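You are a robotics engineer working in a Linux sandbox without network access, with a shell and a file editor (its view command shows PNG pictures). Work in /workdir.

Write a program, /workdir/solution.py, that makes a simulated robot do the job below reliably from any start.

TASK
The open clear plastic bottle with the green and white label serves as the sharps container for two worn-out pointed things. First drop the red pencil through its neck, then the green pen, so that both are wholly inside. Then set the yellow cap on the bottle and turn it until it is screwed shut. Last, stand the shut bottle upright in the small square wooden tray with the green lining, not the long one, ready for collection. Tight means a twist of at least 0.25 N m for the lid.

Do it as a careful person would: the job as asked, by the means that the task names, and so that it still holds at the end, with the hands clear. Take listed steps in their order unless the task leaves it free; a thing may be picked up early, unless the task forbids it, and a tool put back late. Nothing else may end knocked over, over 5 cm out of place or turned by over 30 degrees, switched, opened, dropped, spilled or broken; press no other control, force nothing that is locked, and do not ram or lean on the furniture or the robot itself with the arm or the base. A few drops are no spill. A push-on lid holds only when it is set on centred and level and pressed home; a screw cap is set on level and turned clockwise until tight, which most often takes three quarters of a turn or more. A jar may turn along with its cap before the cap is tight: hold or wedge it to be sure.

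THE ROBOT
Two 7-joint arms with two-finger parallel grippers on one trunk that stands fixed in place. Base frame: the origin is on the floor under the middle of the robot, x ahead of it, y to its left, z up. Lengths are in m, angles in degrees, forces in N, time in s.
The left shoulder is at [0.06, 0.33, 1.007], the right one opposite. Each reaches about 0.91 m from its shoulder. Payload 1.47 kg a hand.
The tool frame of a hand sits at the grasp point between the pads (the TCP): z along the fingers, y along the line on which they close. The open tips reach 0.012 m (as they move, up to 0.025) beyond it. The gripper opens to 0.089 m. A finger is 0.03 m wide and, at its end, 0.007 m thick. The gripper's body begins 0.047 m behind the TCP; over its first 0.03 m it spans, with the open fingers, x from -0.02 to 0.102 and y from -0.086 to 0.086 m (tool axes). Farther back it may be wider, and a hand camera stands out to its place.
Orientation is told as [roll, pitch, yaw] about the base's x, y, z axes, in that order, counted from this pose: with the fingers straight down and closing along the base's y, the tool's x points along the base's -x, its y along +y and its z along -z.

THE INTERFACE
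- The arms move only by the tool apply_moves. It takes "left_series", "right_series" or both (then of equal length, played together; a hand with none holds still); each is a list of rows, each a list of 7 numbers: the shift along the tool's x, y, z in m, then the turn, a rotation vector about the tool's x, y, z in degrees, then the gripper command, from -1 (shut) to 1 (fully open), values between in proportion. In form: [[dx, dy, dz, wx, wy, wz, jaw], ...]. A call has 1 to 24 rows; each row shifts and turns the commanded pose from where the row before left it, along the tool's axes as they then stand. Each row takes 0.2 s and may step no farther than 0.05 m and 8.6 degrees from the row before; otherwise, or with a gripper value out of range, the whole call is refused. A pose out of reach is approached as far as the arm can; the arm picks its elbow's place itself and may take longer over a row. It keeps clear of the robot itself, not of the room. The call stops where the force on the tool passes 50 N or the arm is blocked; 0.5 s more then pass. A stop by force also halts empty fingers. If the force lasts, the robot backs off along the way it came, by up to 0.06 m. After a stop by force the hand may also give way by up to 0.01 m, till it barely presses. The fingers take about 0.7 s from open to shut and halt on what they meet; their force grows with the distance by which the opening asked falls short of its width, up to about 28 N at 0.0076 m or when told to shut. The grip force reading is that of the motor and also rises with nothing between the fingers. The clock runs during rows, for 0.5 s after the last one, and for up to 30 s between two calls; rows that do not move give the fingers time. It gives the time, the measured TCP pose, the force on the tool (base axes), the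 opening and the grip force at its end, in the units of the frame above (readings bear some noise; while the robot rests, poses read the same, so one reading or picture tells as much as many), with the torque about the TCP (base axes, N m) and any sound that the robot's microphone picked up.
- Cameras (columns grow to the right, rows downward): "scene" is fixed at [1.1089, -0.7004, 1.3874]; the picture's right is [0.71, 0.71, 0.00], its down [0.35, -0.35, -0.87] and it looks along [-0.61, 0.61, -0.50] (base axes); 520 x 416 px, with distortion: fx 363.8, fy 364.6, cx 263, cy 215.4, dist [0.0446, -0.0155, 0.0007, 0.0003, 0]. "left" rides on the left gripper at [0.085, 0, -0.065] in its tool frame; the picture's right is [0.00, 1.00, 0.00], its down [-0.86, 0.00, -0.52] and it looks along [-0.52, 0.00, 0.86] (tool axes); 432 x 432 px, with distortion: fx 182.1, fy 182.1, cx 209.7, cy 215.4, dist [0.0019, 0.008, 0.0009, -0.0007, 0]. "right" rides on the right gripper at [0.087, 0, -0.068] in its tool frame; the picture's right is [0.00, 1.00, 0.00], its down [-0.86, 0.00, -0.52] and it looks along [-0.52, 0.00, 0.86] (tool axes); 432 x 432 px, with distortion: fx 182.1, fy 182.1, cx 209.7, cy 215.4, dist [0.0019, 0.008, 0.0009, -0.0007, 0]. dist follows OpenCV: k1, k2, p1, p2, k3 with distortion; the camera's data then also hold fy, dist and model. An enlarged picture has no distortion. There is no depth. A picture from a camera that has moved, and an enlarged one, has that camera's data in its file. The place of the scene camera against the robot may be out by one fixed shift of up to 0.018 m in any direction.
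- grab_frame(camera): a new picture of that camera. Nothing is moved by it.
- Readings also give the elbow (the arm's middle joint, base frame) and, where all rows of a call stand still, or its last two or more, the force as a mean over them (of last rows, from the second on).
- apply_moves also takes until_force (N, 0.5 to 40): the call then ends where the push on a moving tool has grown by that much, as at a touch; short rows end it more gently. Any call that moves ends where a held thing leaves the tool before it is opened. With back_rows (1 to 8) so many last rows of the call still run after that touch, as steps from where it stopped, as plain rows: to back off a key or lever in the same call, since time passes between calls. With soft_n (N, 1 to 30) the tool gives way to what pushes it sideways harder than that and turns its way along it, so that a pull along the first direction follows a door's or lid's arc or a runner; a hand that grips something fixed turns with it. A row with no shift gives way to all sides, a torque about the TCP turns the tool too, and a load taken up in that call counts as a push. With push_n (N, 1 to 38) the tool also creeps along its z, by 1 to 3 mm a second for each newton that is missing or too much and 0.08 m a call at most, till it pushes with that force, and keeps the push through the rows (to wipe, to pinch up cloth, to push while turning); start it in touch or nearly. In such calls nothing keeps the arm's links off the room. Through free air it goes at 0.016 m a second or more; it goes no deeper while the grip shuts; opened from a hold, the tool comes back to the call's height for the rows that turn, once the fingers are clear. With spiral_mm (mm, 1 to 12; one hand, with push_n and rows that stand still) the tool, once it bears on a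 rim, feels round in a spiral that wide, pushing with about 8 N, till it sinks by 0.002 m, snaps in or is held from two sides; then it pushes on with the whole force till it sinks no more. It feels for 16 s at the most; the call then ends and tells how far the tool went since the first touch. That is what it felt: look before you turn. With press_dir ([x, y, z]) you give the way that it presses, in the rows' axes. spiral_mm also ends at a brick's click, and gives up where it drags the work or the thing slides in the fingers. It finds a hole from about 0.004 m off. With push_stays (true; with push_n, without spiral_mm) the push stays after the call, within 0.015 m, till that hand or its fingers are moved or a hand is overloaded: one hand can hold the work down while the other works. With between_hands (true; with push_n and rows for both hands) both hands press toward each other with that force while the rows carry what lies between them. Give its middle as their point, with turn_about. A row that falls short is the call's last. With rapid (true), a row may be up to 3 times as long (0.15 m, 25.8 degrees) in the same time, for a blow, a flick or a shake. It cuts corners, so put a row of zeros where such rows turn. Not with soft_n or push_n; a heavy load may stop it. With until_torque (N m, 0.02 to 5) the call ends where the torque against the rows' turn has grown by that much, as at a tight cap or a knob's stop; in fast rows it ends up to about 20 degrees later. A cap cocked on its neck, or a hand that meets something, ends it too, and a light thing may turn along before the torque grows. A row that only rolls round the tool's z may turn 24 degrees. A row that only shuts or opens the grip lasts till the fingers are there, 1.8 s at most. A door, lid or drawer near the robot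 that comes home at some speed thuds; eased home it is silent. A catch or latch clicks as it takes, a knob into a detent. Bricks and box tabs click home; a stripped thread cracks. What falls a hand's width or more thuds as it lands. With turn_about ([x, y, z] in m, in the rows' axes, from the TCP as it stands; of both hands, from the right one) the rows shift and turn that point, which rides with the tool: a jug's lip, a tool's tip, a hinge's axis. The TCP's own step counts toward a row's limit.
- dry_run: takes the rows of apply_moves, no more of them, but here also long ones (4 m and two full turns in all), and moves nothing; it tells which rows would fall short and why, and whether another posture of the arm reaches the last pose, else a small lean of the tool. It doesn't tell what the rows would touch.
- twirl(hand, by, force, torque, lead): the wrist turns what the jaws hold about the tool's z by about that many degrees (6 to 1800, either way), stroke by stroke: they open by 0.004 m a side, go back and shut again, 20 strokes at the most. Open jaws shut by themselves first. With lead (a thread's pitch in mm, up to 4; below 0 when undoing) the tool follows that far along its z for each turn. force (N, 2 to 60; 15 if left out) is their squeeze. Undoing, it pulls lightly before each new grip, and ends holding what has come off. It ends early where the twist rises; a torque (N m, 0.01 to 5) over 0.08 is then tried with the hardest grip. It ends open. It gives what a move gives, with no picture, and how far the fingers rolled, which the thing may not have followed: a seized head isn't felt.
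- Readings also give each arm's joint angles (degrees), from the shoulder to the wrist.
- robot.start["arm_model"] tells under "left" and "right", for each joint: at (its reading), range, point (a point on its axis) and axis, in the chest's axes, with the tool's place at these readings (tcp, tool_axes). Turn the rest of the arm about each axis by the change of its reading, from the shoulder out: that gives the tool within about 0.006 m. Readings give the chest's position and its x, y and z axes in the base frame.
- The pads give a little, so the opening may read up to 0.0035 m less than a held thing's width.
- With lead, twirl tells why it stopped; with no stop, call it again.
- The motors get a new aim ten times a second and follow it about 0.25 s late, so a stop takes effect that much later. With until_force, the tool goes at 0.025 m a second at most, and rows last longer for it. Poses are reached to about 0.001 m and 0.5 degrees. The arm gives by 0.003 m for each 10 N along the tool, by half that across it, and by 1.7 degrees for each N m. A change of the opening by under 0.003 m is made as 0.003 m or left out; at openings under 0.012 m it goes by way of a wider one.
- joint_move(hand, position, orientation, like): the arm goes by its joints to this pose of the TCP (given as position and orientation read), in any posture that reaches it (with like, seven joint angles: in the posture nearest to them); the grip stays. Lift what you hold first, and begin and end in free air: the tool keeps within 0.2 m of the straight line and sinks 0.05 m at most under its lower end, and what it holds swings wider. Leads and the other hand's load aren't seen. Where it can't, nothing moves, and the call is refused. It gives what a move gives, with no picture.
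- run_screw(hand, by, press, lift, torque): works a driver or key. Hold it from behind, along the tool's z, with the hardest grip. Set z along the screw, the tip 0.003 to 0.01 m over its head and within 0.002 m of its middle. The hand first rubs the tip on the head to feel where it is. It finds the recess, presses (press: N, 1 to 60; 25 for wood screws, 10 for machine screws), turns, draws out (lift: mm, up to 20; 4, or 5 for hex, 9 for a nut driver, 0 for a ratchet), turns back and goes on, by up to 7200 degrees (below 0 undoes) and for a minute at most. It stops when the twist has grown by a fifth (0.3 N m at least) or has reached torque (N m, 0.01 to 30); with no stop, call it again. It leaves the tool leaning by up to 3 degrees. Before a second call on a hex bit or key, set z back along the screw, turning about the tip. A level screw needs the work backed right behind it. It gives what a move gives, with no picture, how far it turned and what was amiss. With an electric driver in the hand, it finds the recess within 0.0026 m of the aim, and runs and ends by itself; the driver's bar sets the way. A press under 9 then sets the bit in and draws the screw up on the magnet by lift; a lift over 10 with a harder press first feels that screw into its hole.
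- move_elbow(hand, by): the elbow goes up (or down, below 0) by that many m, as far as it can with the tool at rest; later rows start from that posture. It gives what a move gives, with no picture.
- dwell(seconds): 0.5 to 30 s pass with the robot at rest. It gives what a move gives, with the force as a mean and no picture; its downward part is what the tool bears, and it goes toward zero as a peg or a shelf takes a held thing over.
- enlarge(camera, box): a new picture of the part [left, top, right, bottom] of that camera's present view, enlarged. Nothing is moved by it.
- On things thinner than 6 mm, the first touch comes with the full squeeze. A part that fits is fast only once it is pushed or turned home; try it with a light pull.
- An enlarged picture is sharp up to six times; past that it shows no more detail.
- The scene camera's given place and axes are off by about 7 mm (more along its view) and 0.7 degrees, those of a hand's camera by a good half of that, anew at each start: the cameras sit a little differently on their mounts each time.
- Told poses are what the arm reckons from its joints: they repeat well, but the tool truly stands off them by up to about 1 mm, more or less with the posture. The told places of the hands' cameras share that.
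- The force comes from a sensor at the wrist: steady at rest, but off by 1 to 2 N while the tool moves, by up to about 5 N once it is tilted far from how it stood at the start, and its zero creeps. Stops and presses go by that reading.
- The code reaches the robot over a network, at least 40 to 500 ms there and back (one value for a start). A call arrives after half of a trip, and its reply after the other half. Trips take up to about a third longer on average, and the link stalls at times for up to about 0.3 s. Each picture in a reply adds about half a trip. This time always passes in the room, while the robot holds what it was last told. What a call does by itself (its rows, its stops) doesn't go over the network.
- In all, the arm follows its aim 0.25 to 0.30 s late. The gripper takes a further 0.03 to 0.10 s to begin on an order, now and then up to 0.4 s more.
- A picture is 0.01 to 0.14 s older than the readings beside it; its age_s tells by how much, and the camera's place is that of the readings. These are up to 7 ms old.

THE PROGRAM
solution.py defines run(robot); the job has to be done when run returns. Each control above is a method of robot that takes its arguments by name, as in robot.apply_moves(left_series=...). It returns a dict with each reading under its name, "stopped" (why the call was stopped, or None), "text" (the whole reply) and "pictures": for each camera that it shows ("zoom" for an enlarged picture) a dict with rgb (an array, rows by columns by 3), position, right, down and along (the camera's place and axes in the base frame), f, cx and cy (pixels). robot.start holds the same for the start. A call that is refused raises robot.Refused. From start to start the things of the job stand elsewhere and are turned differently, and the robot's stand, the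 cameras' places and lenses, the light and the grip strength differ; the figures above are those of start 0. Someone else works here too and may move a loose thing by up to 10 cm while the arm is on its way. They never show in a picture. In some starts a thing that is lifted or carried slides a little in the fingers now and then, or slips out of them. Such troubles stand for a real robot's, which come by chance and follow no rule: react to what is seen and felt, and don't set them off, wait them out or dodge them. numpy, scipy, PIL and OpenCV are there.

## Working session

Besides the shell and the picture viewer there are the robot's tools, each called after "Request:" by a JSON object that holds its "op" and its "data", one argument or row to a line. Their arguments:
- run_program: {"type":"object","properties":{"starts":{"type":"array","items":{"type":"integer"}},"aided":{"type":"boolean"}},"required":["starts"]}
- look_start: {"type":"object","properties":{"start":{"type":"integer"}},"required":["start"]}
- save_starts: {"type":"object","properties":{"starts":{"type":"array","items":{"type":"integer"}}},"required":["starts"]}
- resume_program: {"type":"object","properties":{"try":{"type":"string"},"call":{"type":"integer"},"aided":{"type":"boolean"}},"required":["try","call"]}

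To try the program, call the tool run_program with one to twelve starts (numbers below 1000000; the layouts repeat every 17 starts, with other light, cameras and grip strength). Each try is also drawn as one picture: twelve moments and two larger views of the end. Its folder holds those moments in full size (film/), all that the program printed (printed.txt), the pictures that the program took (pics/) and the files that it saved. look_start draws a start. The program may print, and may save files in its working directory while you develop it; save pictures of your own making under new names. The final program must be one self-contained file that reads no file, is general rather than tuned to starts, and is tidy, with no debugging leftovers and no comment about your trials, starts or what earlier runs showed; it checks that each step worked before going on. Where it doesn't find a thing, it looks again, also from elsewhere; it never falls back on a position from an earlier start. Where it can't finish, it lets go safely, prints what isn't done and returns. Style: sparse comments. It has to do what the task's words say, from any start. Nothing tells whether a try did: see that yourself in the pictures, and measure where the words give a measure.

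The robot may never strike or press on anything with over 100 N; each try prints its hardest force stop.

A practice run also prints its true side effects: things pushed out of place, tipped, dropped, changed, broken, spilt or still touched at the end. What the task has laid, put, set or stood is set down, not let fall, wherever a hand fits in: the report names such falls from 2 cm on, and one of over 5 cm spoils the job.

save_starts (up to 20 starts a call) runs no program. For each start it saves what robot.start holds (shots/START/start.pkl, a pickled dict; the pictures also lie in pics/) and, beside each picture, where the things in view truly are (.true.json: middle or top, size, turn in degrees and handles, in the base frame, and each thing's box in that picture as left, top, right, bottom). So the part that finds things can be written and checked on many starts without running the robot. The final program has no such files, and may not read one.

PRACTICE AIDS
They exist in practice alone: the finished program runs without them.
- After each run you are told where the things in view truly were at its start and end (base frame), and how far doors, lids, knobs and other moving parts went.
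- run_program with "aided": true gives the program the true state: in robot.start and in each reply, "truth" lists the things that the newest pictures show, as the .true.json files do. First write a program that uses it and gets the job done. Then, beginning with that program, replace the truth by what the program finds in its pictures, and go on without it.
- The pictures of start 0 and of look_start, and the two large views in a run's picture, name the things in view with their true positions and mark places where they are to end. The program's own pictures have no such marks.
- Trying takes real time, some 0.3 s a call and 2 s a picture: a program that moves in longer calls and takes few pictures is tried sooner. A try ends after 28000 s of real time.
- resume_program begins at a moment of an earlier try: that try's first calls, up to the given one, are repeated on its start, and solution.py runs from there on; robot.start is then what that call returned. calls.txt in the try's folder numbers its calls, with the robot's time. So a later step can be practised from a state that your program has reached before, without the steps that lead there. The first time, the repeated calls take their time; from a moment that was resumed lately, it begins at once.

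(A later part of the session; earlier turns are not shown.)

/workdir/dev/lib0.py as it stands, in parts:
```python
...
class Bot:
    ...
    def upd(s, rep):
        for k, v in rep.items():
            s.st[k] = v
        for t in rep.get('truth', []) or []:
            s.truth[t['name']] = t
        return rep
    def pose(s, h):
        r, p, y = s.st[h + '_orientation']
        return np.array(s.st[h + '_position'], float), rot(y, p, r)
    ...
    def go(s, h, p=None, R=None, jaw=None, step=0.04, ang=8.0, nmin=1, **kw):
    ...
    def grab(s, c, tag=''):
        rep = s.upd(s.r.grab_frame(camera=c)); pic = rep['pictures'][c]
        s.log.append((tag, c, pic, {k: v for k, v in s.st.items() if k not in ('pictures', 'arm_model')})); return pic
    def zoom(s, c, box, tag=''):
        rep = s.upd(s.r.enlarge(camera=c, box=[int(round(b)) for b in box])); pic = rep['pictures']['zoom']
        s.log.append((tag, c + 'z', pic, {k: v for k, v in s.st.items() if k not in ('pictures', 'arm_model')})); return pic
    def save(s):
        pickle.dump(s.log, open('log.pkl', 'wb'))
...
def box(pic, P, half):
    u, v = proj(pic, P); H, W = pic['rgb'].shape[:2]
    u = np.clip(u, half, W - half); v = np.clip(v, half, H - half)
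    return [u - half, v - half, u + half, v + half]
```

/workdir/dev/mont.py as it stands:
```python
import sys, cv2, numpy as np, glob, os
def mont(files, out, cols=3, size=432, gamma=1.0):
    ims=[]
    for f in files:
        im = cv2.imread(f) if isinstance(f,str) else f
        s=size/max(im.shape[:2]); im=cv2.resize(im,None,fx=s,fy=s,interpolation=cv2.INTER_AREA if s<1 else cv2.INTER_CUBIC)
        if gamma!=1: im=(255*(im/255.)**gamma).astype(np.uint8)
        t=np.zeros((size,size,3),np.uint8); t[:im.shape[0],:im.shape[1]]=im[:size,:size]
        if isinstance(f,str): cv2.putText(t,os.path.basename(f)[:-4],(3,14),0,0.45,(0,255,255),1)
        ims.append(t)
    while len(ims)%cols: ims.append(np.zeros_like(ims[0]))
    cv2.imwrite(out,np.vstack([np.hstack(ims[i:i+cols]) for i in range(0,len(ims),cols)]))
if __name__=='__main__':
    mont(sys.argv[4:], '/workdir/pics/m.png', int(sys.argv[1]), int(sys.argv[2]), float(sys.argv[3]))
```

View /workdir/pics/m.png

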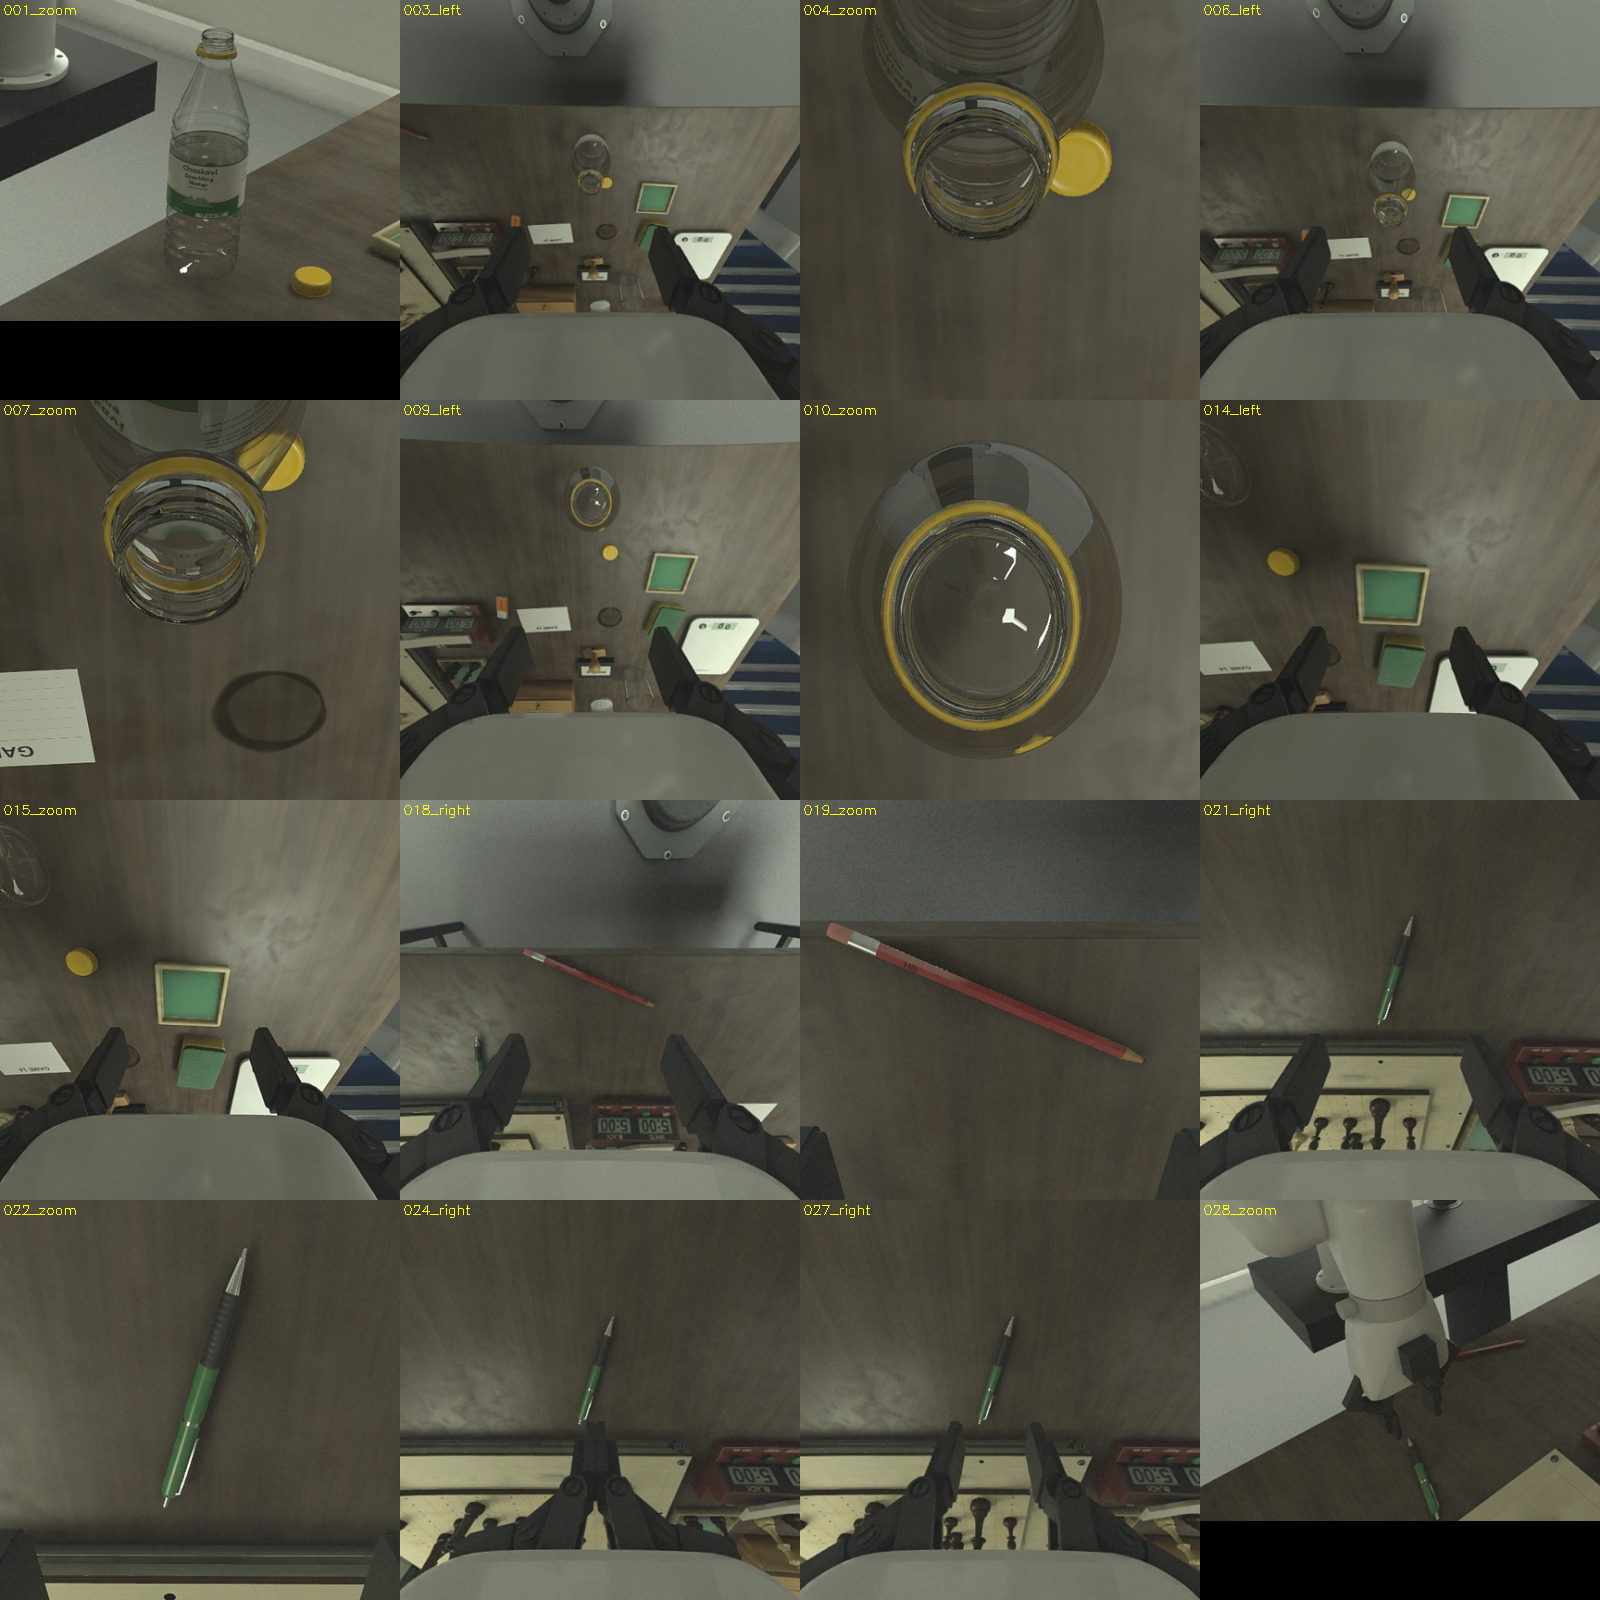

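```bash
cd /workdir; cat runs/002_start0/calls.txt | cut -c1-150 | head -8; cat > dev/kin.py <<'EOF'
import numpy as np, pickle
from scipy.spatial.transform import Rotation as Rot
np.set_printoptions(precision=3, suppress=True, linewidth=200)
st=pickle.load(open('/workdir/shots/0/start.pkl','rb'))
DOWN=np.diag([-1.,1,-1])
def rot(yaw=0,pitch=0,roll=0): return Rot.from_euler('xyz',[roll,pitch,yaw],degrees=True).as_matrix()@DOWN
def rod(a,t):
    K=np.array([[0,-a[2],a[1]],[a[2],0,-a[0]],[-a[1],a[0],0]]); return np.eye(3)+np.sin(t)*K+(1-np.cos(t))*K@K
class Arm:
    def __init__(s,h):
        m=st['arm_model'][h]; s.q0=np.array(m['at']); s.lim=np.array(m['range']); c=np.array(st['chest position'])
        s.P=np.array(m['point'])+c; s.A=np.array(m['axis']); s.A/=np.linalg.norm(s.A,axis=1)[:,None]; s.tcp=np.array(m['tcp'])+c; s.R=np.array(m['tool_axes']).T
    def fk(s,q):
        R=np.eye(3); t=np.zeros(3); P=[];A=[]
        for i in range(7):
            P.append(R@s.P[i]+t); A.append(R@s.A[i])
            Ri=rod(s.A[i],np.radians(q[i]-s.q0[i])); t=t+R@(s.P[i]-Ri@s.P[i]); R=R@Ri
        return R@s.tcp+t,R@s.R,np.array(P),np.array(A)
    def ik(s,p,R,q,n=100,pull=0.0):
        q=np.array(q,float)
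        for it in range(n):
            p1,R1,P,A=s.fk(q); e=np.r_[p-p1,0.3*Rot.from_matrix(R@R1.T).as_rotvec()]
            if np.linalg.norm(e)<2e-4: return q,True
            J=np.vstack([np.cross(A,p1-P).T,0.3*A.T])
            m=np.minimum(q-s.lim[:,0],s.lim[:,1]-q); W=np.diag(np.clip(m/25,0.02,1))
            dq=np.degrees(W@J.T@np.linalg.solve(J@W@J.T+1e-4*np.eye(6),e)); dq*=min(1,15/np.abs(dq).max())
            q=np.clip(q+dq,s.lim[:,0]+2,s.lim[:,1]-2)
        return q,False
    def path(s,q,poses):
        for p,R in poses:
            p0,R0,_,_=s.fk(q); rv=Rot.from_matrix(R0.T@R).as_rotvec(); n=int(max(np.linalg.norm(p-p0)/0.02,np.linalg.norm(rv)/0.06))+1
            for i in range(1,n+1):
                q,ok=s.ik(p0+(p-p0)*i/n,R0@Rot.from_rotvec(rv*i/n).as_matrix(),q,30)
                if not ok: return q,False
        return q,True
EOF
cat > dev/k1.py <<'EOF'
from kin import *
a=Arm('right')
for B in [(0.49,0.134),(0.52,-0.064),(0.636,-0.135),(0.6,0.03),(0.68,0),(0.73,0.17)]:
  az=np.degrees(np.arctan2(B[1]+.33,B[0]-.06))
  for cam in ['down','up']:
    for d in [-40,-20,0,20,40,60]:
        al=az+d; hub=np.array([0.5,-0.2,1.12])
        y1=al-360 if (cam=='down' and d>0) else (al if cam=='down' else al-180)
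        poses=[(hub,rot(y)) for y in np.linspace(0,y1,6)]
        def side(t): return rot(al,-t) if cam=='down' else rot(al-180,t)
        top=np.array([*B,1.12]); u=np.array([np.cos(np.radians(al)),np.sin(np.radians(al)),0])
        poses+=[(top-0.05*u,side(90)),(top-[0,0,0.12],side(90))]
        q,ok=a.path(a.q0,poses); q2,ok2=a.path(q,[(np.array([*B,0.85]),side(75))]); P=a.fk(q2)[2]
        print(B,cam,d,ok,q.round(0),ok2,q2.round(0),'j6z',P[5,2].round(3),'elb',P[3].round(2))
EOF
cd dev; python3 k1.py
```

```text
1 0.1 s enlarge
2 1.7 s apply_moves
3 1.7 s grab_frame
4 1.8 s enlarge
5 3.0 s apply_moves
6 3.0 s grab_frame
7 3.1 s enlarge
8 4.3 s apply_moves
(0.49, 0.134) down -40 True [  63.   19.    1.  119. -116.   69.  -37.] True [  59.   33.    2.  115. -114.   60.  -31.] j6z 0.977 elb [ 0.16 -0.15  1.22]
(0.49, 0.134) down -20 True [  64.   13.   -8.  127. -144.   54.  -21.] True [  61.   28.   -7.  122. -144.   47.  -15.] j6z 0.985 elb [ 0.15 -0.17  1.24]
(0.49, 0.134) down 0 False [ 144.  -78.  -88.  132. -173.   48.  -81.] False [ 144.  -79.  -90.  131. -173.   48.  -82.] j6z 1.032 elb [ 0.32 -0.45  1.06]
(0.49, 0.134) down 20 True [154. -99. -85. 133.   9. -40.  74.] True [155. -99. -97. 128.  12. -39.  71.] j6z 0.938 elb [ 0.34 -0.4   0.95]
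(0.49, 0.134) down 40 True [ 69.  25. -43. 120. 124.  81.  43.] True [ 68.  40. -40. 117. 125.  77.  39.] j6z 0.971 elb [ 0.17 -0.14  1.2 ]
(0.49, 0.134) down 60 True [ 48.  34. -28. 103. 106.  95.  48.] True [ 51.  46. -29. 100. 102.  87.  41.] j6z 0.969 elb [ 0.23 -0.16  1.18]
(0.49, 0.134) up -40 True [  57.   20.    7.  119. -117.   70.  143.] True [  54.   33.    8.  115. -115.   62.  148.] j6z 0.976 elb [ 0.17 -0.16  1.22]
(0.49, 0.134) up -20 True [  32.   13.   24.  128. -146.   58.  154.] True [  33.   30.   23.  123. -146.   55.  154.] j6z 0.98 elb [ 0.21 -0.21  1.24]
(0.49, 0.134) up 0 True [ 73.  37. -31. 129.   0. -71.  18.] True [ 70.  51. -26. 125.  -1. -67.  21.] j6z 0.845 elb [ 0.17 -0.1   1.16]
(0.49, 0.134) up 20 True [153. -92. -90. 133.   1. -39. -93.] True [ 156.  -92. -103.  129.    4.  -39.  -96.] j6z 0.921 elb [ 0.35 -0.4   0.98]
(0.49, 0.134) up 40 True [  77.   29.  -52.  121.  128.   85. -135.] True [  75.   45.  -48.  117.  129.   81. -138.] j6z 0.968 elb [ 0.16 -0.12  1.19]
(0.49, 0.134) up 60 True [  52.   35.  -33.  103.  108.   98. -131.] True [  54.   47.  -34.  100.  105.   89. -138.] j6z 0.969 elb [ 0.23 -0.15  1.17]
(0.52, -0.064) down -40 True [  54.    5.   -3.  139. -113.   74.  -33.] True [  52.   21.   -3.  135. -112.   63.  -23.] j6z 0.982 elb [ 0.16 -0.21  1.26]
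(0.52, -0.064) down -20 True [  42.   -4.   -0.  148. -143.   60.  -21.] True [  41.   15.   -0.  143. -144.   57.  -13.] j6z 0.985 elb [ 0.16 -0.25  1.28]
(0.52, -0.064) down 0 True [-106.  -34.  131.  149.    1.  -83. -155.] True [-113.  -52.  141.  145.    1.  -81. -149.] j6z 0.851 elb [ 0.19 -0.11  1.16]
(0.52, -0.064) down 20 True [123. -76. -99. 153. -18. -47. 113.] True [ 131.  -78. -115.  149.  -16.  -47.  108.] j6z 0.892 elb [ 0.29 -0.52  1.04]
(0.52, -0.064) down 40 True [111. -89. -82. 142.  50.  -5.  47.] True [117. -86. -98. 139.  46.  -9.  42.] j6z 0.969 elb [ 0.24 -0.57  1.02]
(0.52, -0.064) down 60 True [ 51.  26. -54. 124. 104. 106.  42.] True [ 51.  42. -51. 122. 105. 100.  33.] j6z 0.976 elb [ 0.23 -0.18  1.2 ]
(0.52, -0.064) up -40 True [  48.    5.    4.  139. -113.   74.  147.] True [  45.   21.    4.  135. -113.   65.  157.] j6z 0.981 elb [ 0.16 -0.22  1.26]
(0.52, -0.064) up -20 True [  34.   -4.    7.  148. -143.   60.  160.] True [  33.   15.    7.  144. -145.   58.  166.] j6z 0.985 elb [ 0.16 -0.25  1.28]
(0.52, -0.064) up 0 True [  7.  26.  25. 149.  -0. -83. -11.] True [ 10.  45.  21. 145.  -1. -81. -15.] j6z 0.843 elb [ 0.29 -0.27  1.18]
(0.52, -0.064) up 20 True [ 124.  -71. -102.  152.  -22.  -49.  -60.] True [ 133.  -74. -118.  148.  -20.  -49.  -65.] j6z 0.883 elb [ 0.29 -0.51  1.06]
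(0.52, -0.064) up 40 True [ 111.  -90.  -85.  145.   29.   -6. -115.] True [ 116.  -86. -101.  142.   27.   -9. -121.] j6z 0.951 elb [ 0.24 -0.57  1.02]
(0.52, -0.064) up 60 True [  57.   30.  -62.  125.  107.  111. -137.] True [  56.   46.  -57.  122.  109.  105. -146.] j6z 0.975 elb [ 0.23 -0.16  1.19]
(0.636, -0.135) down -40 True [  57.   17.  -23.  124. -113.   65.  -33.] True [  52.   32.  -20.  119. -109.   52.  -26.] j6z 0.98 elb [ 0.19 -0.19  1.23]
(0.636, -0.135) down -20 True [  48.    9.  -21.  132. -144.   55.  -19.] True [  45.   26.  -18.  127. -144.   47.  -10.] j6z 0.986 elb [ 0.2  -0.22  1.25]
(0.636, -0.135) down 0 False [ 107.  -50.  -84.  137. -173.   46.  -54.] False [ 109.  -56.  -87.  137. -173.   47.  -60.] j6z 1.077 elb [ 0.19 -0.54  1.18]
(0.636, -0.135) down 20 True [ 124.  -74. -103.  137.  -21.  -44.  121.] True [ 131.  -76. -116.  133.  -17.  -42.  116.] j6z 0.881 elb [ 0.28 -0.52  1.05]
(0.636, -0.135) down 40 True [114. -85. -85. 126.  51.  -2.  46.] True [119. -83. -99. 123.  48.  -4.  44.] j6z 0.967 elb [ 0.25 -0.56  1.04]
(0.636, -0.135) down 60 True [ 32.  35. -44. 109. 110. 103.  48.] True [ 33.  48. -44. 106. 109.  96.  40.] j6z 0.97 elb [ 0.28 -0.23  1.17]
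(0.636, -0.135) up -40 True [  52.   17.  -17.  124. -114.   66.  146.] True [  47.   31.  -14.  119. -110.   54.  154.] j6z 0.98 elb [ 0.2  -0.2   1.23]
(0.636, -0.135) up -20 True [  41.    9.  -13.  132. -144.   56.  160.] True [  37.   25.  -11.  127. -144.   49.  167.] j6z 0.986 elb [ 0.2  -0.23  1.25]
(0.636, -0.135) up 0 True [-20.  40.  46. 134.  -1. -74. -27.] True [-15.  55.  39. 130.   0. -70. -32.] j6z 0.851 elb [ 0.32 -0.36  1.14]
(0.636, -0.135) up 20 True [ 125.  -70. -106.  136.  -24.  -45.  -53.] True [ 133.  -73. -119.  132.  -20.  -43.  -58.] j6z 0.874 elb [ 0.29 -0.51  1.07]
(0.636, -0.135) up 40 True [ 113.  -89.  -87.  130.   26.   -5. -113.] True [ 118.  -85. -102.  126.   24.   -6. -116.] j6z 0.946 elb [ 0.24 -0.56  1.02]
(0.636, -0.135) up 60 True [  35.   37.  -48.  109.  112.  105. -131.] True [  36.   50.  -47.  107.  111.   98. -139.] j6z 0.969 elb [ 0.28 -0.21  1.17]
(0.6, 0.03) down -40 True [  63.   23.  -16.  115. -114.   63.  -36.] True [  58.   36.  -13.  111. -109.   52.  -30.] j6z 0.977 elb [ 0.18 -0.15  1.21]
(0.6, 0.03) down -20 True [  53.   15.  -12.  123. -144.   53.  -20.] True [  50.   30.  -10.  118. -143.   45.  -15.] j6z 0.985 elb [ 0.19 -0.19  1.23]
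(0.6, 0.03) down 0 False [ -17.   -2.   46.  141.   -7.  -40. -173.] False [  31.    2.   -0.  141.   -5.  -43. -173.] j6z 1.071 elb [ 0.11 -0.3   1.3 ]
(0.6, 0.03) down 20 True [142. -92. -90. 129.  -0. -38.  89.] True [ 145.  -91. -103.  125.    3.  -37.   86.] j6z 0.919 elb [ 0.33 -0.45  0.99]
(0.6, 0.03) down 40 True [ 60.  30. -48. 117. 128.  83.  46.] True [ 59.  45. -45. 114. 128.  79.  43.] j6z 0.967 elb [ 0.21 -0.15  1.19]
(0.6, 0.03) down 60 True [ 36.  37. -31.  99. 108.  97.  50.] True [ 39.  49. -32.  96. 105.  88.  43.] j6z 0.967 elb [ 0.27 -0.19  1.16]
(0.6, 0.03) up -40 True [  58.   22.   -9.  115. -115.   65.  144.] True [  54.   35.   -7.  111. -111.   55.  149.] j6z 0.977 elb [ 0.19 -0.16  1.22]
(0.6, 0.03) up -20 True [  43.   15.   -2.  124. -145.   54.  158.] True [  41.   30.   -0.  118. -144.   48.  161.] j6z 0.984 elb [ 0.21 -0.2   1.23]
(0.6, 0.03) up 0 True [ 38.  35.  -5. 125.   0. -70.   3.] True [ 37.  48.  -4. 122.  -0. -65.   3.] j6z 0.841 elb [ 0.26 -0.18  1.16]
(0.6, 0.03) up 20 True [142. -86. -95. 129.  -8. -38. -79.] True [ 147.  -86. -108.  125.   -4.  -37.  -82.] j6z 0.904 elb [ 0.33 -0.45  1.01]
(0.6, 0.03) up 40 True [  67.   35.  -58.  118.  132.   88. -131.] True [  65.   50.  -53.  114.  132.   84. -133.] j6z 0.964 elb [ 0.2  -0.13  1.17]
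(0.6, 0.03) up 60 True [  40.   38.  -35.   99.  110.   99. -129.] True [  42.   51.  -36.   97.  107.   91. -136.] j6z 0.967 elb [ 0.27 -0.18  1.16]
(0.68, 0) down -40 True [  65.   33.  -28.  102. -108.   54.  -37.] True [  58.   45.  -23.   97. -102.   44.  -34.] j6z 0.975 elb [ 0.21 -0.14  1.18]
(0.68, 0) down -20 True [  52.   25.  -20.  110. -143.   46.  -19.] True [  48.   39.  -17.  104. -141.   38.  -15.] j6z 0.985 elb [ 0.22 -0.17  1.2 ]
(0.68, 0) down 0 False [  24.    1.   -0.  133.   -9.  -27. -173.] True [  34.   53.   -9.  109.   -1.  -57. -173.] j6z 0.841 elb [ 0.28 -0.19  1.14]
(0.68, 0) down 20 True [145. -99. -82. 116.  12. -34.  70.] True [147. -98. -94. 112.  17. -33.  68.] j6z 0.941 elb [ 0.33 -0.45  0.96]
(0.68, 0) down 40 True [ 45.  36. -39. 105. 129.  79.  49.] True [ 46.  49. -38. 101. 127.  73.  47.] j6z 0.964 elb [ 0.26 -0.17  1.17]
(0.68, 0) down 60 True [ 27.  45. -27.  85. 111.  93.  55.] True [ 30.  57. -29.  82. 106.  86.  50.] j6z 0.961 elb [ 0.31 -0.22  1.13]
(0.68, 0) up -40 True [  60.   32.  -22.  102. -110.   56.  142.] True [  54.   44.  -18.   98. -104.   46.  145.] j6z 0.974 elb [ 0.21 -0.15  1.18]
(0.68, 0) up -20 True [  47.   24.  -14.  111. -143.   48.  159.] True [  43.   38.  -11.  105. -141.   39.  163.] j6z 0.984 elb [ 0.23 -0.19  1.21]
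(0.68, 0) up 0 True [ 42.  42. -18. 112.   0. -63.  12.] True [ 40.  54. -16. 109.  -1. -57.  14.] j6z 0.843 elb [ 0.27 -0.17  1.14]
(0.68, 0) up 20 True [144. -91. -91. 117.  -2. -33. -89.] True [ 148.  -90. -103.  113.    4.  -32.  -91.] j6z 0.915 elb [ 0.34 -0.44  0.99]
(0.68, 0) up 40 True [  50.   38.  -44.  105.  131.   81. -130.] True [  49.   52.  -43.  101.  129.   76. -132.] j6z 0.963 elb [ 0.25 -0.16  1.16]
(0.68, 0) up 60 True [  29.   46.  -30.   85.  113.   95. -124.] True [  32.   58.  -33.   82.  109.   88. -130.] j6z 0.961 elb [ 0.3  -0.21  1.13]
(0.73, 0.17) down -40 True [ 68.  65. -47.  59. -74.  35. -57.] True [ 61.  74. -36.  53. -65.  32. -63.] j6z 0.947 elb [ 0.23 -0.09  1.05]
(0.73, 0.17) down -20 False [  78.   -6.  -58.   95.   -5.   88. -173.] True [  72.   89.  -62.   66.   39.  -13. -145.] j6z 0.854 elb [ 0.2  -0.07  0.99]
(0.73, 0.17) down 0 False [ 172.  -65. -109.   78. -173.   28.  -64.] False [ 173.  -88.  -99.   72. -171.   27.  -90.] j6z 0.964 elb [ 0.36 -0.31  1.01]
(0.73, 0.17) down 20 True [ 48.  50. -23.  73. 145.  44.  46.] True [ 48.  64. -24.  66. 138.  37.  52.] j6z 0.959 elb [ 0.27 -0.13  1.09]
(0.73, 0.17) down 40 True [ 35.  58. -18.  60. 122.  62.  60.] True [ 37.  71. -22.  53. 115.  56.  63.] j6z 0.947 elb [ 0.3  -0.17  1.06]
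(0.73, 0.17) down 60 False [ 20.  69. -23.  21. 105.  85.  92.] False [ 23.  76. -28.  21. 108.  83.  86.] j6z 1.07 elb [ 0.34 -0.24  1.03]
(0.73, 0.17) up -40 True [ 65.  63. -39.  59. -81.  39. 124.] True [ 58.  72. -29.  53. -73.  35. 118.] j6z 0.948 elb [ 0.24 -0.09  1.05]
(0.73, 0.17) up -20 True [  63.   56.  -39.   67. -125.   23.  161.] True [  57.   68.  -34.   59. -113.   14.  151.] j6z 0.978 elb [ 0.24 -0.11  1.08]
(0.73, 0.17) up 0 False [  74.   49.  -53.   78.  173.   26. -137.] True [  62.   71.  -42.   60.  171.   18. -132.] j6z 0.963 elb [ 0.23 -0.09  1.07]
(0.73, 0.17) up 20 True [  51.   51.  -29.   73.  147.   46. -132.] True [  50.   65.  -28.   66.  140.   39. -125.] j6z 0.956 elb [ 0.26 -0.13  1.09]
(0.73, 0.17) up 40 True [  38.   58.  -22.   61.  125.   64. -119.] True [  39.   71.  -26.   53.  119.   58. -116.] j6z 0.946 elb [ 0.3  -0.16  1.06]
(0.73, 0.17) up 60 False [ 20.  70. -29.  21. 111.  86. -88.] False [ 24.  77. -35.  21. 115.  84. -93.] j6z 1.069 elb [ 0.34 -0.24  1.03]
```

```bash
cd /workdir/dev && cat >> lib0.py <<'EOF'
def show(b, h, rep, tag):
    t = rep['text']; extra = [l for l in t.split('\n') if not l.startswith(('time', 'left_', 'right_', 'chest', 'left joints', 'right joints', 'truth'))]
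    print(tag, h, b.st[h + '_position'], b.st[h + '_orientation'], b.st[h + '_joint angles'], 'F', b.st[h + '_wrist_force'], b.st[h + '_ft_torque'], 'gap', b.st[h + '_finger_gap'], b.st[h + '_grasp_force'], 't', b.st['time'], rep['stopped'], extra)
def jmove(b, h, p, R, like=None):
    o = Rot.from_matrix(R @ DOWN).as_euler('xyz', degrees=True)
    kw = {} if like is None else {'like': [float(v) for v in like]}
    rep = b.upd(b.r.joint_move(hand=h, position=[float(v) for v in p], orientation=[float(v) for v in o], **kw)); show(b, h, rep, 'jm'); return rep
def jaw_of(gap): return float(np.clip(gap / 0.0889 * 2 - 1, -1, 1))
def unit(a): return np.array([np.cos(np.radians(a)), np.sin(np.radians(a)), 0.0])
Z = np.array([0, 0, 1.0]); CAM = np.array([0.0865, 0, -0.0675])
def turn(b, h, y0, y1, p):
    p0 = b.pose(h)[0]; n = int(abs(y1 - y0) / 120) + 1
    for i in range(1, n + 1): b.go(h, p0 + (np.array(p) - p0) * i / n, rot(y0 + (y1 - y0) * i / n))
EOF
cat > e2.py <<'EOF'
def run(robot):
    b = Bot(robot)
    B = np.array(b.truth['water bottle']['centre']); top = np.array([B[0], B[1], 0.963])
    sc = robot.start['pictures']['scene']
    al = np.degrees(np.arctan2(B[1] + .33, B[0] - .06)) - 40
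    Rl = rot(al - 90, -50); cam = top + 0.22 * unit(al + 90) + 0.10 * Z
    jmove(b, 'left', cam - Rl @ CAM + 0.1 * Z, Rl, like=[0, 10, 0, 100, -70, 80, 100])
    b.go('left', cam - Rl @ CAM, Rl)
    lp = b.grab('left', 'obs')
    for n, L, s in [('pencil', 0.172, 0.100), ('pen', 0.142, 0.100)]:
        t = b.truth[n]; c = np.array(t['centre']); u = unit(t['yaw']); g = c + u * (L / 2 - s); g[2] = 0.75 + 0.026
        az = np.degrees(np.arctan2(g[1] + .33, g[0] - .06)); y = t['yaw'] - 180; j7 = (az - y) % 360 - 180
        jmove(b, 'right', g + 0.25 * Z, rot(y), like=[az + 10, 0, -10, 100, 0, 80, j7])
        b.go('right', g + 0.03 * Z, rot(y), jaw=jaw_of(0.035))
        b.grab('right', n + '_pre')
        b.go('right', g + 0.006 * Z, rot(y))
        rep = b.go('right', g - 0.004 * Z, rot(y), step=0.002, until_force=4); show(b, 'right', rep, 'touch')
        p = b.pose('right')[0]
        b.go('right', p + 0.0012 * Z, rot(y))
        b.go('right', jaw=-1)
        b.go('right', g + 0.03 * Z, rot(y), step=0.01)
        b.grab('right', n + '_held')
        b.go('right', g + 0.3 * Z, rot(y))
        Rs = rot(al, -90); pre = top + (s + 0.025) * Z - 0.022 * unit(al)
        jmove(b, 'right', pre - 0.08 * unit(al) + 0.05 * Z, Rs, like=[60, 15, 0, 120, -115, 65, -35])
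        b.go('right', pre, Rs)
        rp = b.grab('right', n + '_over'); b.zoom('right', [108, 0, 324, 216], n + '_over')
        lp = b.grab('left', n + '_over'); b.zoom('left', box(lp, top + 0.07 * Z, 90), n + '_over')
        b.go('right', pre - 0.02 * Z, Rs, step=0.01)
        rp = b.grab('right', n + '_over2')
        rep = b.go('right', top + 0.045 * Z - 0.022 * unit(al), Rs, step=0.005, until_force=3); show(b, 'right', rep, 'ins')
        b.zoom('left', box(lp, top + 0.0 * Z, 90), n + '_in')
        rep = b.go('right', jaw=jaw_of(0.04), nmin=3); show(b, 'right', rep, 'rel')
        b.zoom('left', box(lp, top - 0.06 * Z, 90), n + '_dropped')
        b.grab('right', n + '_dropped')
        print(b.truth)
        b.go('right', pre - 0.1 * unit(al) + 0.05 * Z, Rs)
    b.save()
EOF
cat lib0.py e2.py > ../solution.py
```

```text
(no output)
```

Request:
{"op": "run_program", "data": {
  "starts": [0],
  "aided": true
}}

```text
start 0: the program crashed; ended at 48 s after 38 calls; force stops 0; side effects: pen is still touched; picture: runs/003_start0/film.png
truly, at the start (base frame, m): pencil middle [0.446, -0.298, 0.754], turned 65.0 degrees; water bottle middle [0.489, 0.134, 0.856], turned 25.0 degrees; pen middle [0.603, -0.491, 0.755], turned 164.0 degrees; weighing tray top [0.626, 0.301, 0.755], turned -93.0 degrees
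truly, at the end (base frame, m): pencil middle [0.484, 0.136, 0.84], turned -4.0 degrees; water bottle middle [0.489, 0.134, 0.856], turned 25.0 degrees; pen middle [0.603, -0.491, 1.055], turned 164.0 degrees; weighing tray top [0.626, 0.301, 0.755], turned -93.0 degrees; black king middle [0.808, -0.513, 0.834], turned -96.0 degrees; lid middle [0.58, 0.17, 0.756], turned -90.0 degrees; black pawn middle [0.863, -0.462, 0.813], turned -90.0 degrees; black pawn middle [0.864, -0.568, 0.813], turned -90.0 degrees; weighing tray middle [0.626, 0.301, 0.758], turned -93.0 degrees; black rook middle [0.817, -0.686, 0.818], turned -115.0 degrees; black pawn middle [0.863, -0.62, 0.813], turned 70.0 degrees; clock power switch middle [0.721, -0.285, 0.772], slid to 0.014 (shut 0.0, open 0.014); black pawn middle [0.868, -0.677, 0.813], turned -70.0 degrees; black pawn middle [0.923, -0.566, 0.813], turned -90.0 degrees; clock rocker middle [0.769, -0.22, 0.813], turned to -6.0 degrees (shut -6.0, open 6.0); clock reset button middle [0.721, -0.237, 0.771], slid to -0.0 (shut 0.0, open 0.003)
truly, parts that move: clock power switch slides from 0 (shut) to 14 (open) mm: 14 at the start, 14 to 14 on the way, 14 at the end; clock reset button slides from 0 (shut) to 3 (open) mm: -0 at the start, -0 to -0 on the way, -0 at the end; clock start button slides from 0 (shut) to 3 (open) mm: -0 at the start, -0 to -0 on the way, -0 at the end; clock rocker turns from -6 (shut) to 6 (open) degrees: -6 at the start, -6 to -6 on the way, -6 at the end; clock minutes button slides from 0 (shut) to 3 (open) mm: -0 at the start, -0 to -0 on the way, -0 at the end; battery lid catch slides from 0 (shut) to 9 (open) mm: 0 at the start, 0 to 0 on the way, 0 at the end; battery lid turns from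 0 (shut) to 88 (open) degrees: -0 at the start, -0 to -0 on the way, -0 at the end
d): the force on the tool changed by as much as was asked; the commanded pose now lies on the row's line, as far along as the tool got
go right [ 0.6309 -0.499   0.772 ] err [0.6234 0.5935 2.9   ] 0.0 [4.2, 40.8, -24.7, 96.0, 21.6, 47.9, 166.2] F [0.3, 0.0, 0.3] [0.0, 0.04, 0.0] gap 0.0347 0.0 [] t 42.2
touch right [0.6315, -0.4984, 0.7749] [0.0, 0.0, -16.0] [4.2, 40.8, -24.7, 96.0, 21.6, 47.9, 166.2] F [0.3, 0.0, 0.3] [0.0, 0.04, 0.0] gap 0.0347 0.0 t 42.2 stopped in row 5 (right hand): the force on the tool changed by as much as was asked; the commanded pose now lies on the row's line, as far along as the tool got ["stopped in row 5 (right hand): the force on the tool changed by as much as was asked; the commanded pose now lies on the row's line, as far along as the tool got"]
go right [ 0.6315 -0.4984  0.7761] err [-0.2  0.  -0.2] 0.0 [4.2, 40.7, -24.7, 96.0, 21.5, 48.0, 166.2] F [0.1, -0.2, -0.3] [0.03, 0.0, 0.0] gap 0.0347 0.1 [] t 43.0
go right [ 0.6313 -0.4984  0.7759] err [0.1 0.  0.1] 0.1 [4.3, 40.7, -24.7, 96.1, 21.5, 47.9, 166.2] F [0.1, -0.2, 0.0] [0.03, -0.03, 0.0] gap 0.0119 28.1 [] t 44.1
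go right [ 0.6309 -0.499   0.806 ] err [-0.0766 -0.3065 -0.2   ] 0.14 [5.0, 37.7, -26.1, 95.7, 20.1, 51.2, 166.9] F [0.2, -0.2, 0.1] [0.02, 0.02, 0.0] gap 0.0119 27.8 [] t 45.5
go right [ 0.6309 -0.499   1.076 ] err [ 0.1234 -0.6065 -0.7   ] 0.0 [3.3, 28.8, -30.9, 63.8, 14.3, 90.8, 171.9] F [0.3, -0.6, -0.6] [0.09, 0.03, 0.0] gap 0.0119 27.8 [] t 48.4
Traceback (most recent call last):
  File "solution.py", line 94, in run
    jmove(b, 'right', pre - 0.08 * unit(al) + 0.05 * Z, Rs, like=[60, 15, 0, 120, -115, 65, -35])
    ~~~~~^^^^^^^^^^^^^^^^^^^^^^^^^^^^^^^^^^^^^^^^^^^^^^^^^^^^^^^^^^^^^^^^^^^^^^^^^^^^^^^^^^^^^^^^
  File "solution.py", line 63, in jmove
    rep = b.upd(b.r.joint_move(hand=h, position=[float(v) for v in p], orientation=[float(v) for v in o], **kw)); show(b, h, rep, 'jm'); return rep
                ~~~~~~~~~~~~~~^^^^^^^^^^^^^^^^^^^^^^^^^^^^^^^^^^^^^^^^^^^^^^^^^^^^^^^^^^^^^^^^^^^^^^^^^^^^^^^^^
Refused: it found no way there; nothing moved
```

```bash
cd /workdir; cut -c1-330 runs/003_start0/printed.txt | head -24; python3 dev/mont.py 4 400 0.8 $(ls runs/003_start0/pics/*.png | grep -v '/000_')
```

```text
jm left [0.4745, 0.2461, 1.1855] [0.0, -50.1, -82.8] [78.8, -52.0, -58.2, 112.6, -0.1, 71.0, 119.3] F [-1.1, -0.5, 0.6] [0.13, -0.07, 0.13] gap 0.0889 0.1 t 5.8 None []
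go left [0.4748 0.2458 1.0859] err [0.3107 0.1087 0.3253] 0.21 [76.2, -55.8, -64.9, 126.9, -3.6, 60.2, 113.0] F [-1.1, -0.8, 0.9] [0.18, -0.1, 0.15] gap 0.0889 0.0 [] t 7.0
jm right [0.4402, -0.3107, 1.026] [0.0, -0.2, -115.1] [12.2, -19.0, -8.0, 126.2, -2.9, 72.8, -59.4] F [0.0, -0.5, -0.1] [0.07, 0.01, 0.0] gap 0.0889 0.0 t 9.4 None []
go right [ 0.4401 -0.3107  0.806 ] err [-0.1833  0.6883 -0.2   ] 0.14 [12.4, 0.5, -9.4, 146.9, 0.4, 32.7, -62.4] F [0.3, -0.4, -0.4] [0.04, 0.03, -0.01] gap 0.0353 0.1 [] t 11.2
go right [ 0.4401 -0.3107  0.782 ] err [ 0.1167 -0.8117  0.1   ] 0.17 [12.2, 4.6, -9.2, 147.5, 1.9, 28.0, -63.7] F [-0.1, -0.5, -0.1] [0.06, -0.01, 0.01] gap 0.0353 0.0 [] t 12.0
STOP stopped in row 6 (right hand): the force on the tool changed by as much as was asked; the commanded pose now lies on the row's line, as far along as the tool got
go right [ 0.4401 -0.3107  0.772 ] err [0.3167 0.9883 2.7   ] 0.14 [12.2, 6.0, -9.0, 147.5, 2.3, 26.5, -63.8] F [-0.1, -0.4, 0.3] [0.08, -0.03, 0.01] gap 0.0353 0.2 [] t 13.9
touch right [0.4404, -0.3097, 0.7747] [0.0, 0.1, -114.9] [12.2, 6.0, -9.0, 147.5, 2.3, 26.5, -63.8] F [-0.1, -0.4, 0.3] [0.08, -0.03, 0.01] gap 0.0353 0.2 t 13.9 stopped in row 6 (right hand): the force on the tool changed by as much as was asked; the commanded pose now lies on the row's line, as far along as the tool got ["stop
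go right [ 0.4404 -0.3097  0.7759] err [-0.1 -0.3 -0.2] 0.22 [12.2, 5.7, -9.0, 147.6, 2.3, 26.7, -63.8] F [0.1, -0.3, -0.2] [0.04, 0.02, 0.01] gap 0.0353 0.1 [] t 14.7
go right [ 0.4403 -0.31    0.7757] err [-0.1  0.1  0. ] 0.54 [12.4, 5.6, -9.1, 147.9, 1.5, 26.2, -63.0] F [-0.2, 0.0, 0.0] [0.0, -0.03, 0.01] gap 0.0073 28.0 [] t 15.9
go right [ 0.4401 -0.3107  0.806 ] err [-0.2833 -0.6117  0.2   ] 0.37 [12.2, 0.5, -9.3, 146.7, -0.2, 33.1, -62.1] F [0.0, -0.5, -0.5] [0.07, 0.0, 0.0] gap 0.0073 27.8 [] t 17.2
go right [ 0.4401 -0.3107  1.076 ] err [ 0.1167 -0.9117 -1.3   ] 0.3 [11.8, -19.0, -7.6, 118.2, -2.3, 81.0, -60.0] F [0.3, -0.4, -0.5] [0.05, 0.04, 0.0] gap 0.0073 27.6 [] t 19.3
jm right [0.3873, 0.1216, 1.138] [-149.4, -90.0, 156.7] [53.1, -2.5, 22.3, 125.2, -101.6, 71.4, -55.1] F [-0.2, -3.2, 0.3] [0.0, 0.05, 0.47] gap 0.0066 28.0 t 22.0 None []
go right [0.4672 0.1312 1.088 ] err [ 0.7244 -0.4257 -0.1   ] 0.14 [48.4, 8.7, 18.2, 120.0, -112.2, 68.0, -48.0] F [-0.4, -3.4, 0.2] [0.0, 0.02, 0.5] gap 0.0066 28.0 [] t 23.2
go right [0.4672 0.1312 1.068 ] err [ 0.6244 -0.5257 -0.2   ] 0.14 [48.7, 10.6, 18.3, 120.8, -113.3, 69.5, -45.7] F [-0.5, -3.6, 0.2] [0.0, 0.04, 0.53] gap 0.0066 27.7 [] t 25.2
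go right [0.4672 0.1312 1.008 ] err [-0.1756  0.1743  0.1   ] 0.36 [49.6, 17.1, 18.1, 122.4, -116.9, 73.9, -38.9] F [-0.1, -3.2, 0.5] [-0.01, 0.09, 0.48] gap 0.0066 28.0 [] t 29.0
ins right [0.467, 0.1314, 1.0081] [-139.1, -90.0, 146.7] [49.6, 17.1, 18.1, 122.4, -116.9, 73.9, -38.9] F [-0.1, -3.2, 0.5] [-0.01, 0.09, 0.48] gap 0.0066 28.0 t 29.0 None []
go right [0.467  0.1314 1.0081] err [0.  0.1 0. ] 0.1 [49.6, 17.1, 18.1, 122.3, -117.0, 73.9, -38.9] F [-0.1, -3.4, 0.2] [0.01, 0.03, 0.5] gap 0.0399 0.0 [] t 30.7
rel right [0.467, 0.1315, 1.0081] [-141.3, -90.0, 149.0] [49.6, 17.1, 18.1, 122.3, -117.0, 73.9, -38.9] F [-0.1, -3.4, 0.2] [0.01, 0.03, 0.5] gap 0.0399 0.0 t 30.7 None ['heard: thud']
{'pencil': {'name': 'pencil', 'centre': [0.484, 0.136, 0.84], 'size': [0.172, 0.008, 0.008], 'yaw': -4.0, 'tilt': 93, 'foot_top_z': [0.754, 0.926]}, 'water bottle': {'name': 'water bottle', 'centre': [0.489, 0.134, 0.856], 'size': [0.064, 0.064, 0.213], 'yaw': 25.0, 'tilt': 0, 'foot_top_z': [0.75, 0.963]}, 'pen': {'name': 'pen',
go right [0.368  0.1186 1.138 ] err [-0.3739 -0.0154 -0.7   ] 0.04 [53.8, -4.0, 24.3, 126.8, -99.4, 73.3, -55.3] F [-0.2, -3.4, 0.1] [0.0, 0.02, 0.5] gap 0.0399 0.1 [] t 32.4
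jm right [0.6303, -0.4993, 1.0263] [0.0, -0.1, -16.1] [4.8, 26.7, -29.6, 75.0, 13.0, 81.5, 172.1] F [-0.5, -0.1, 0.0] [0.01, -0.07, 0.0] gap 0.0399 0.0 t 37.6 None []
```

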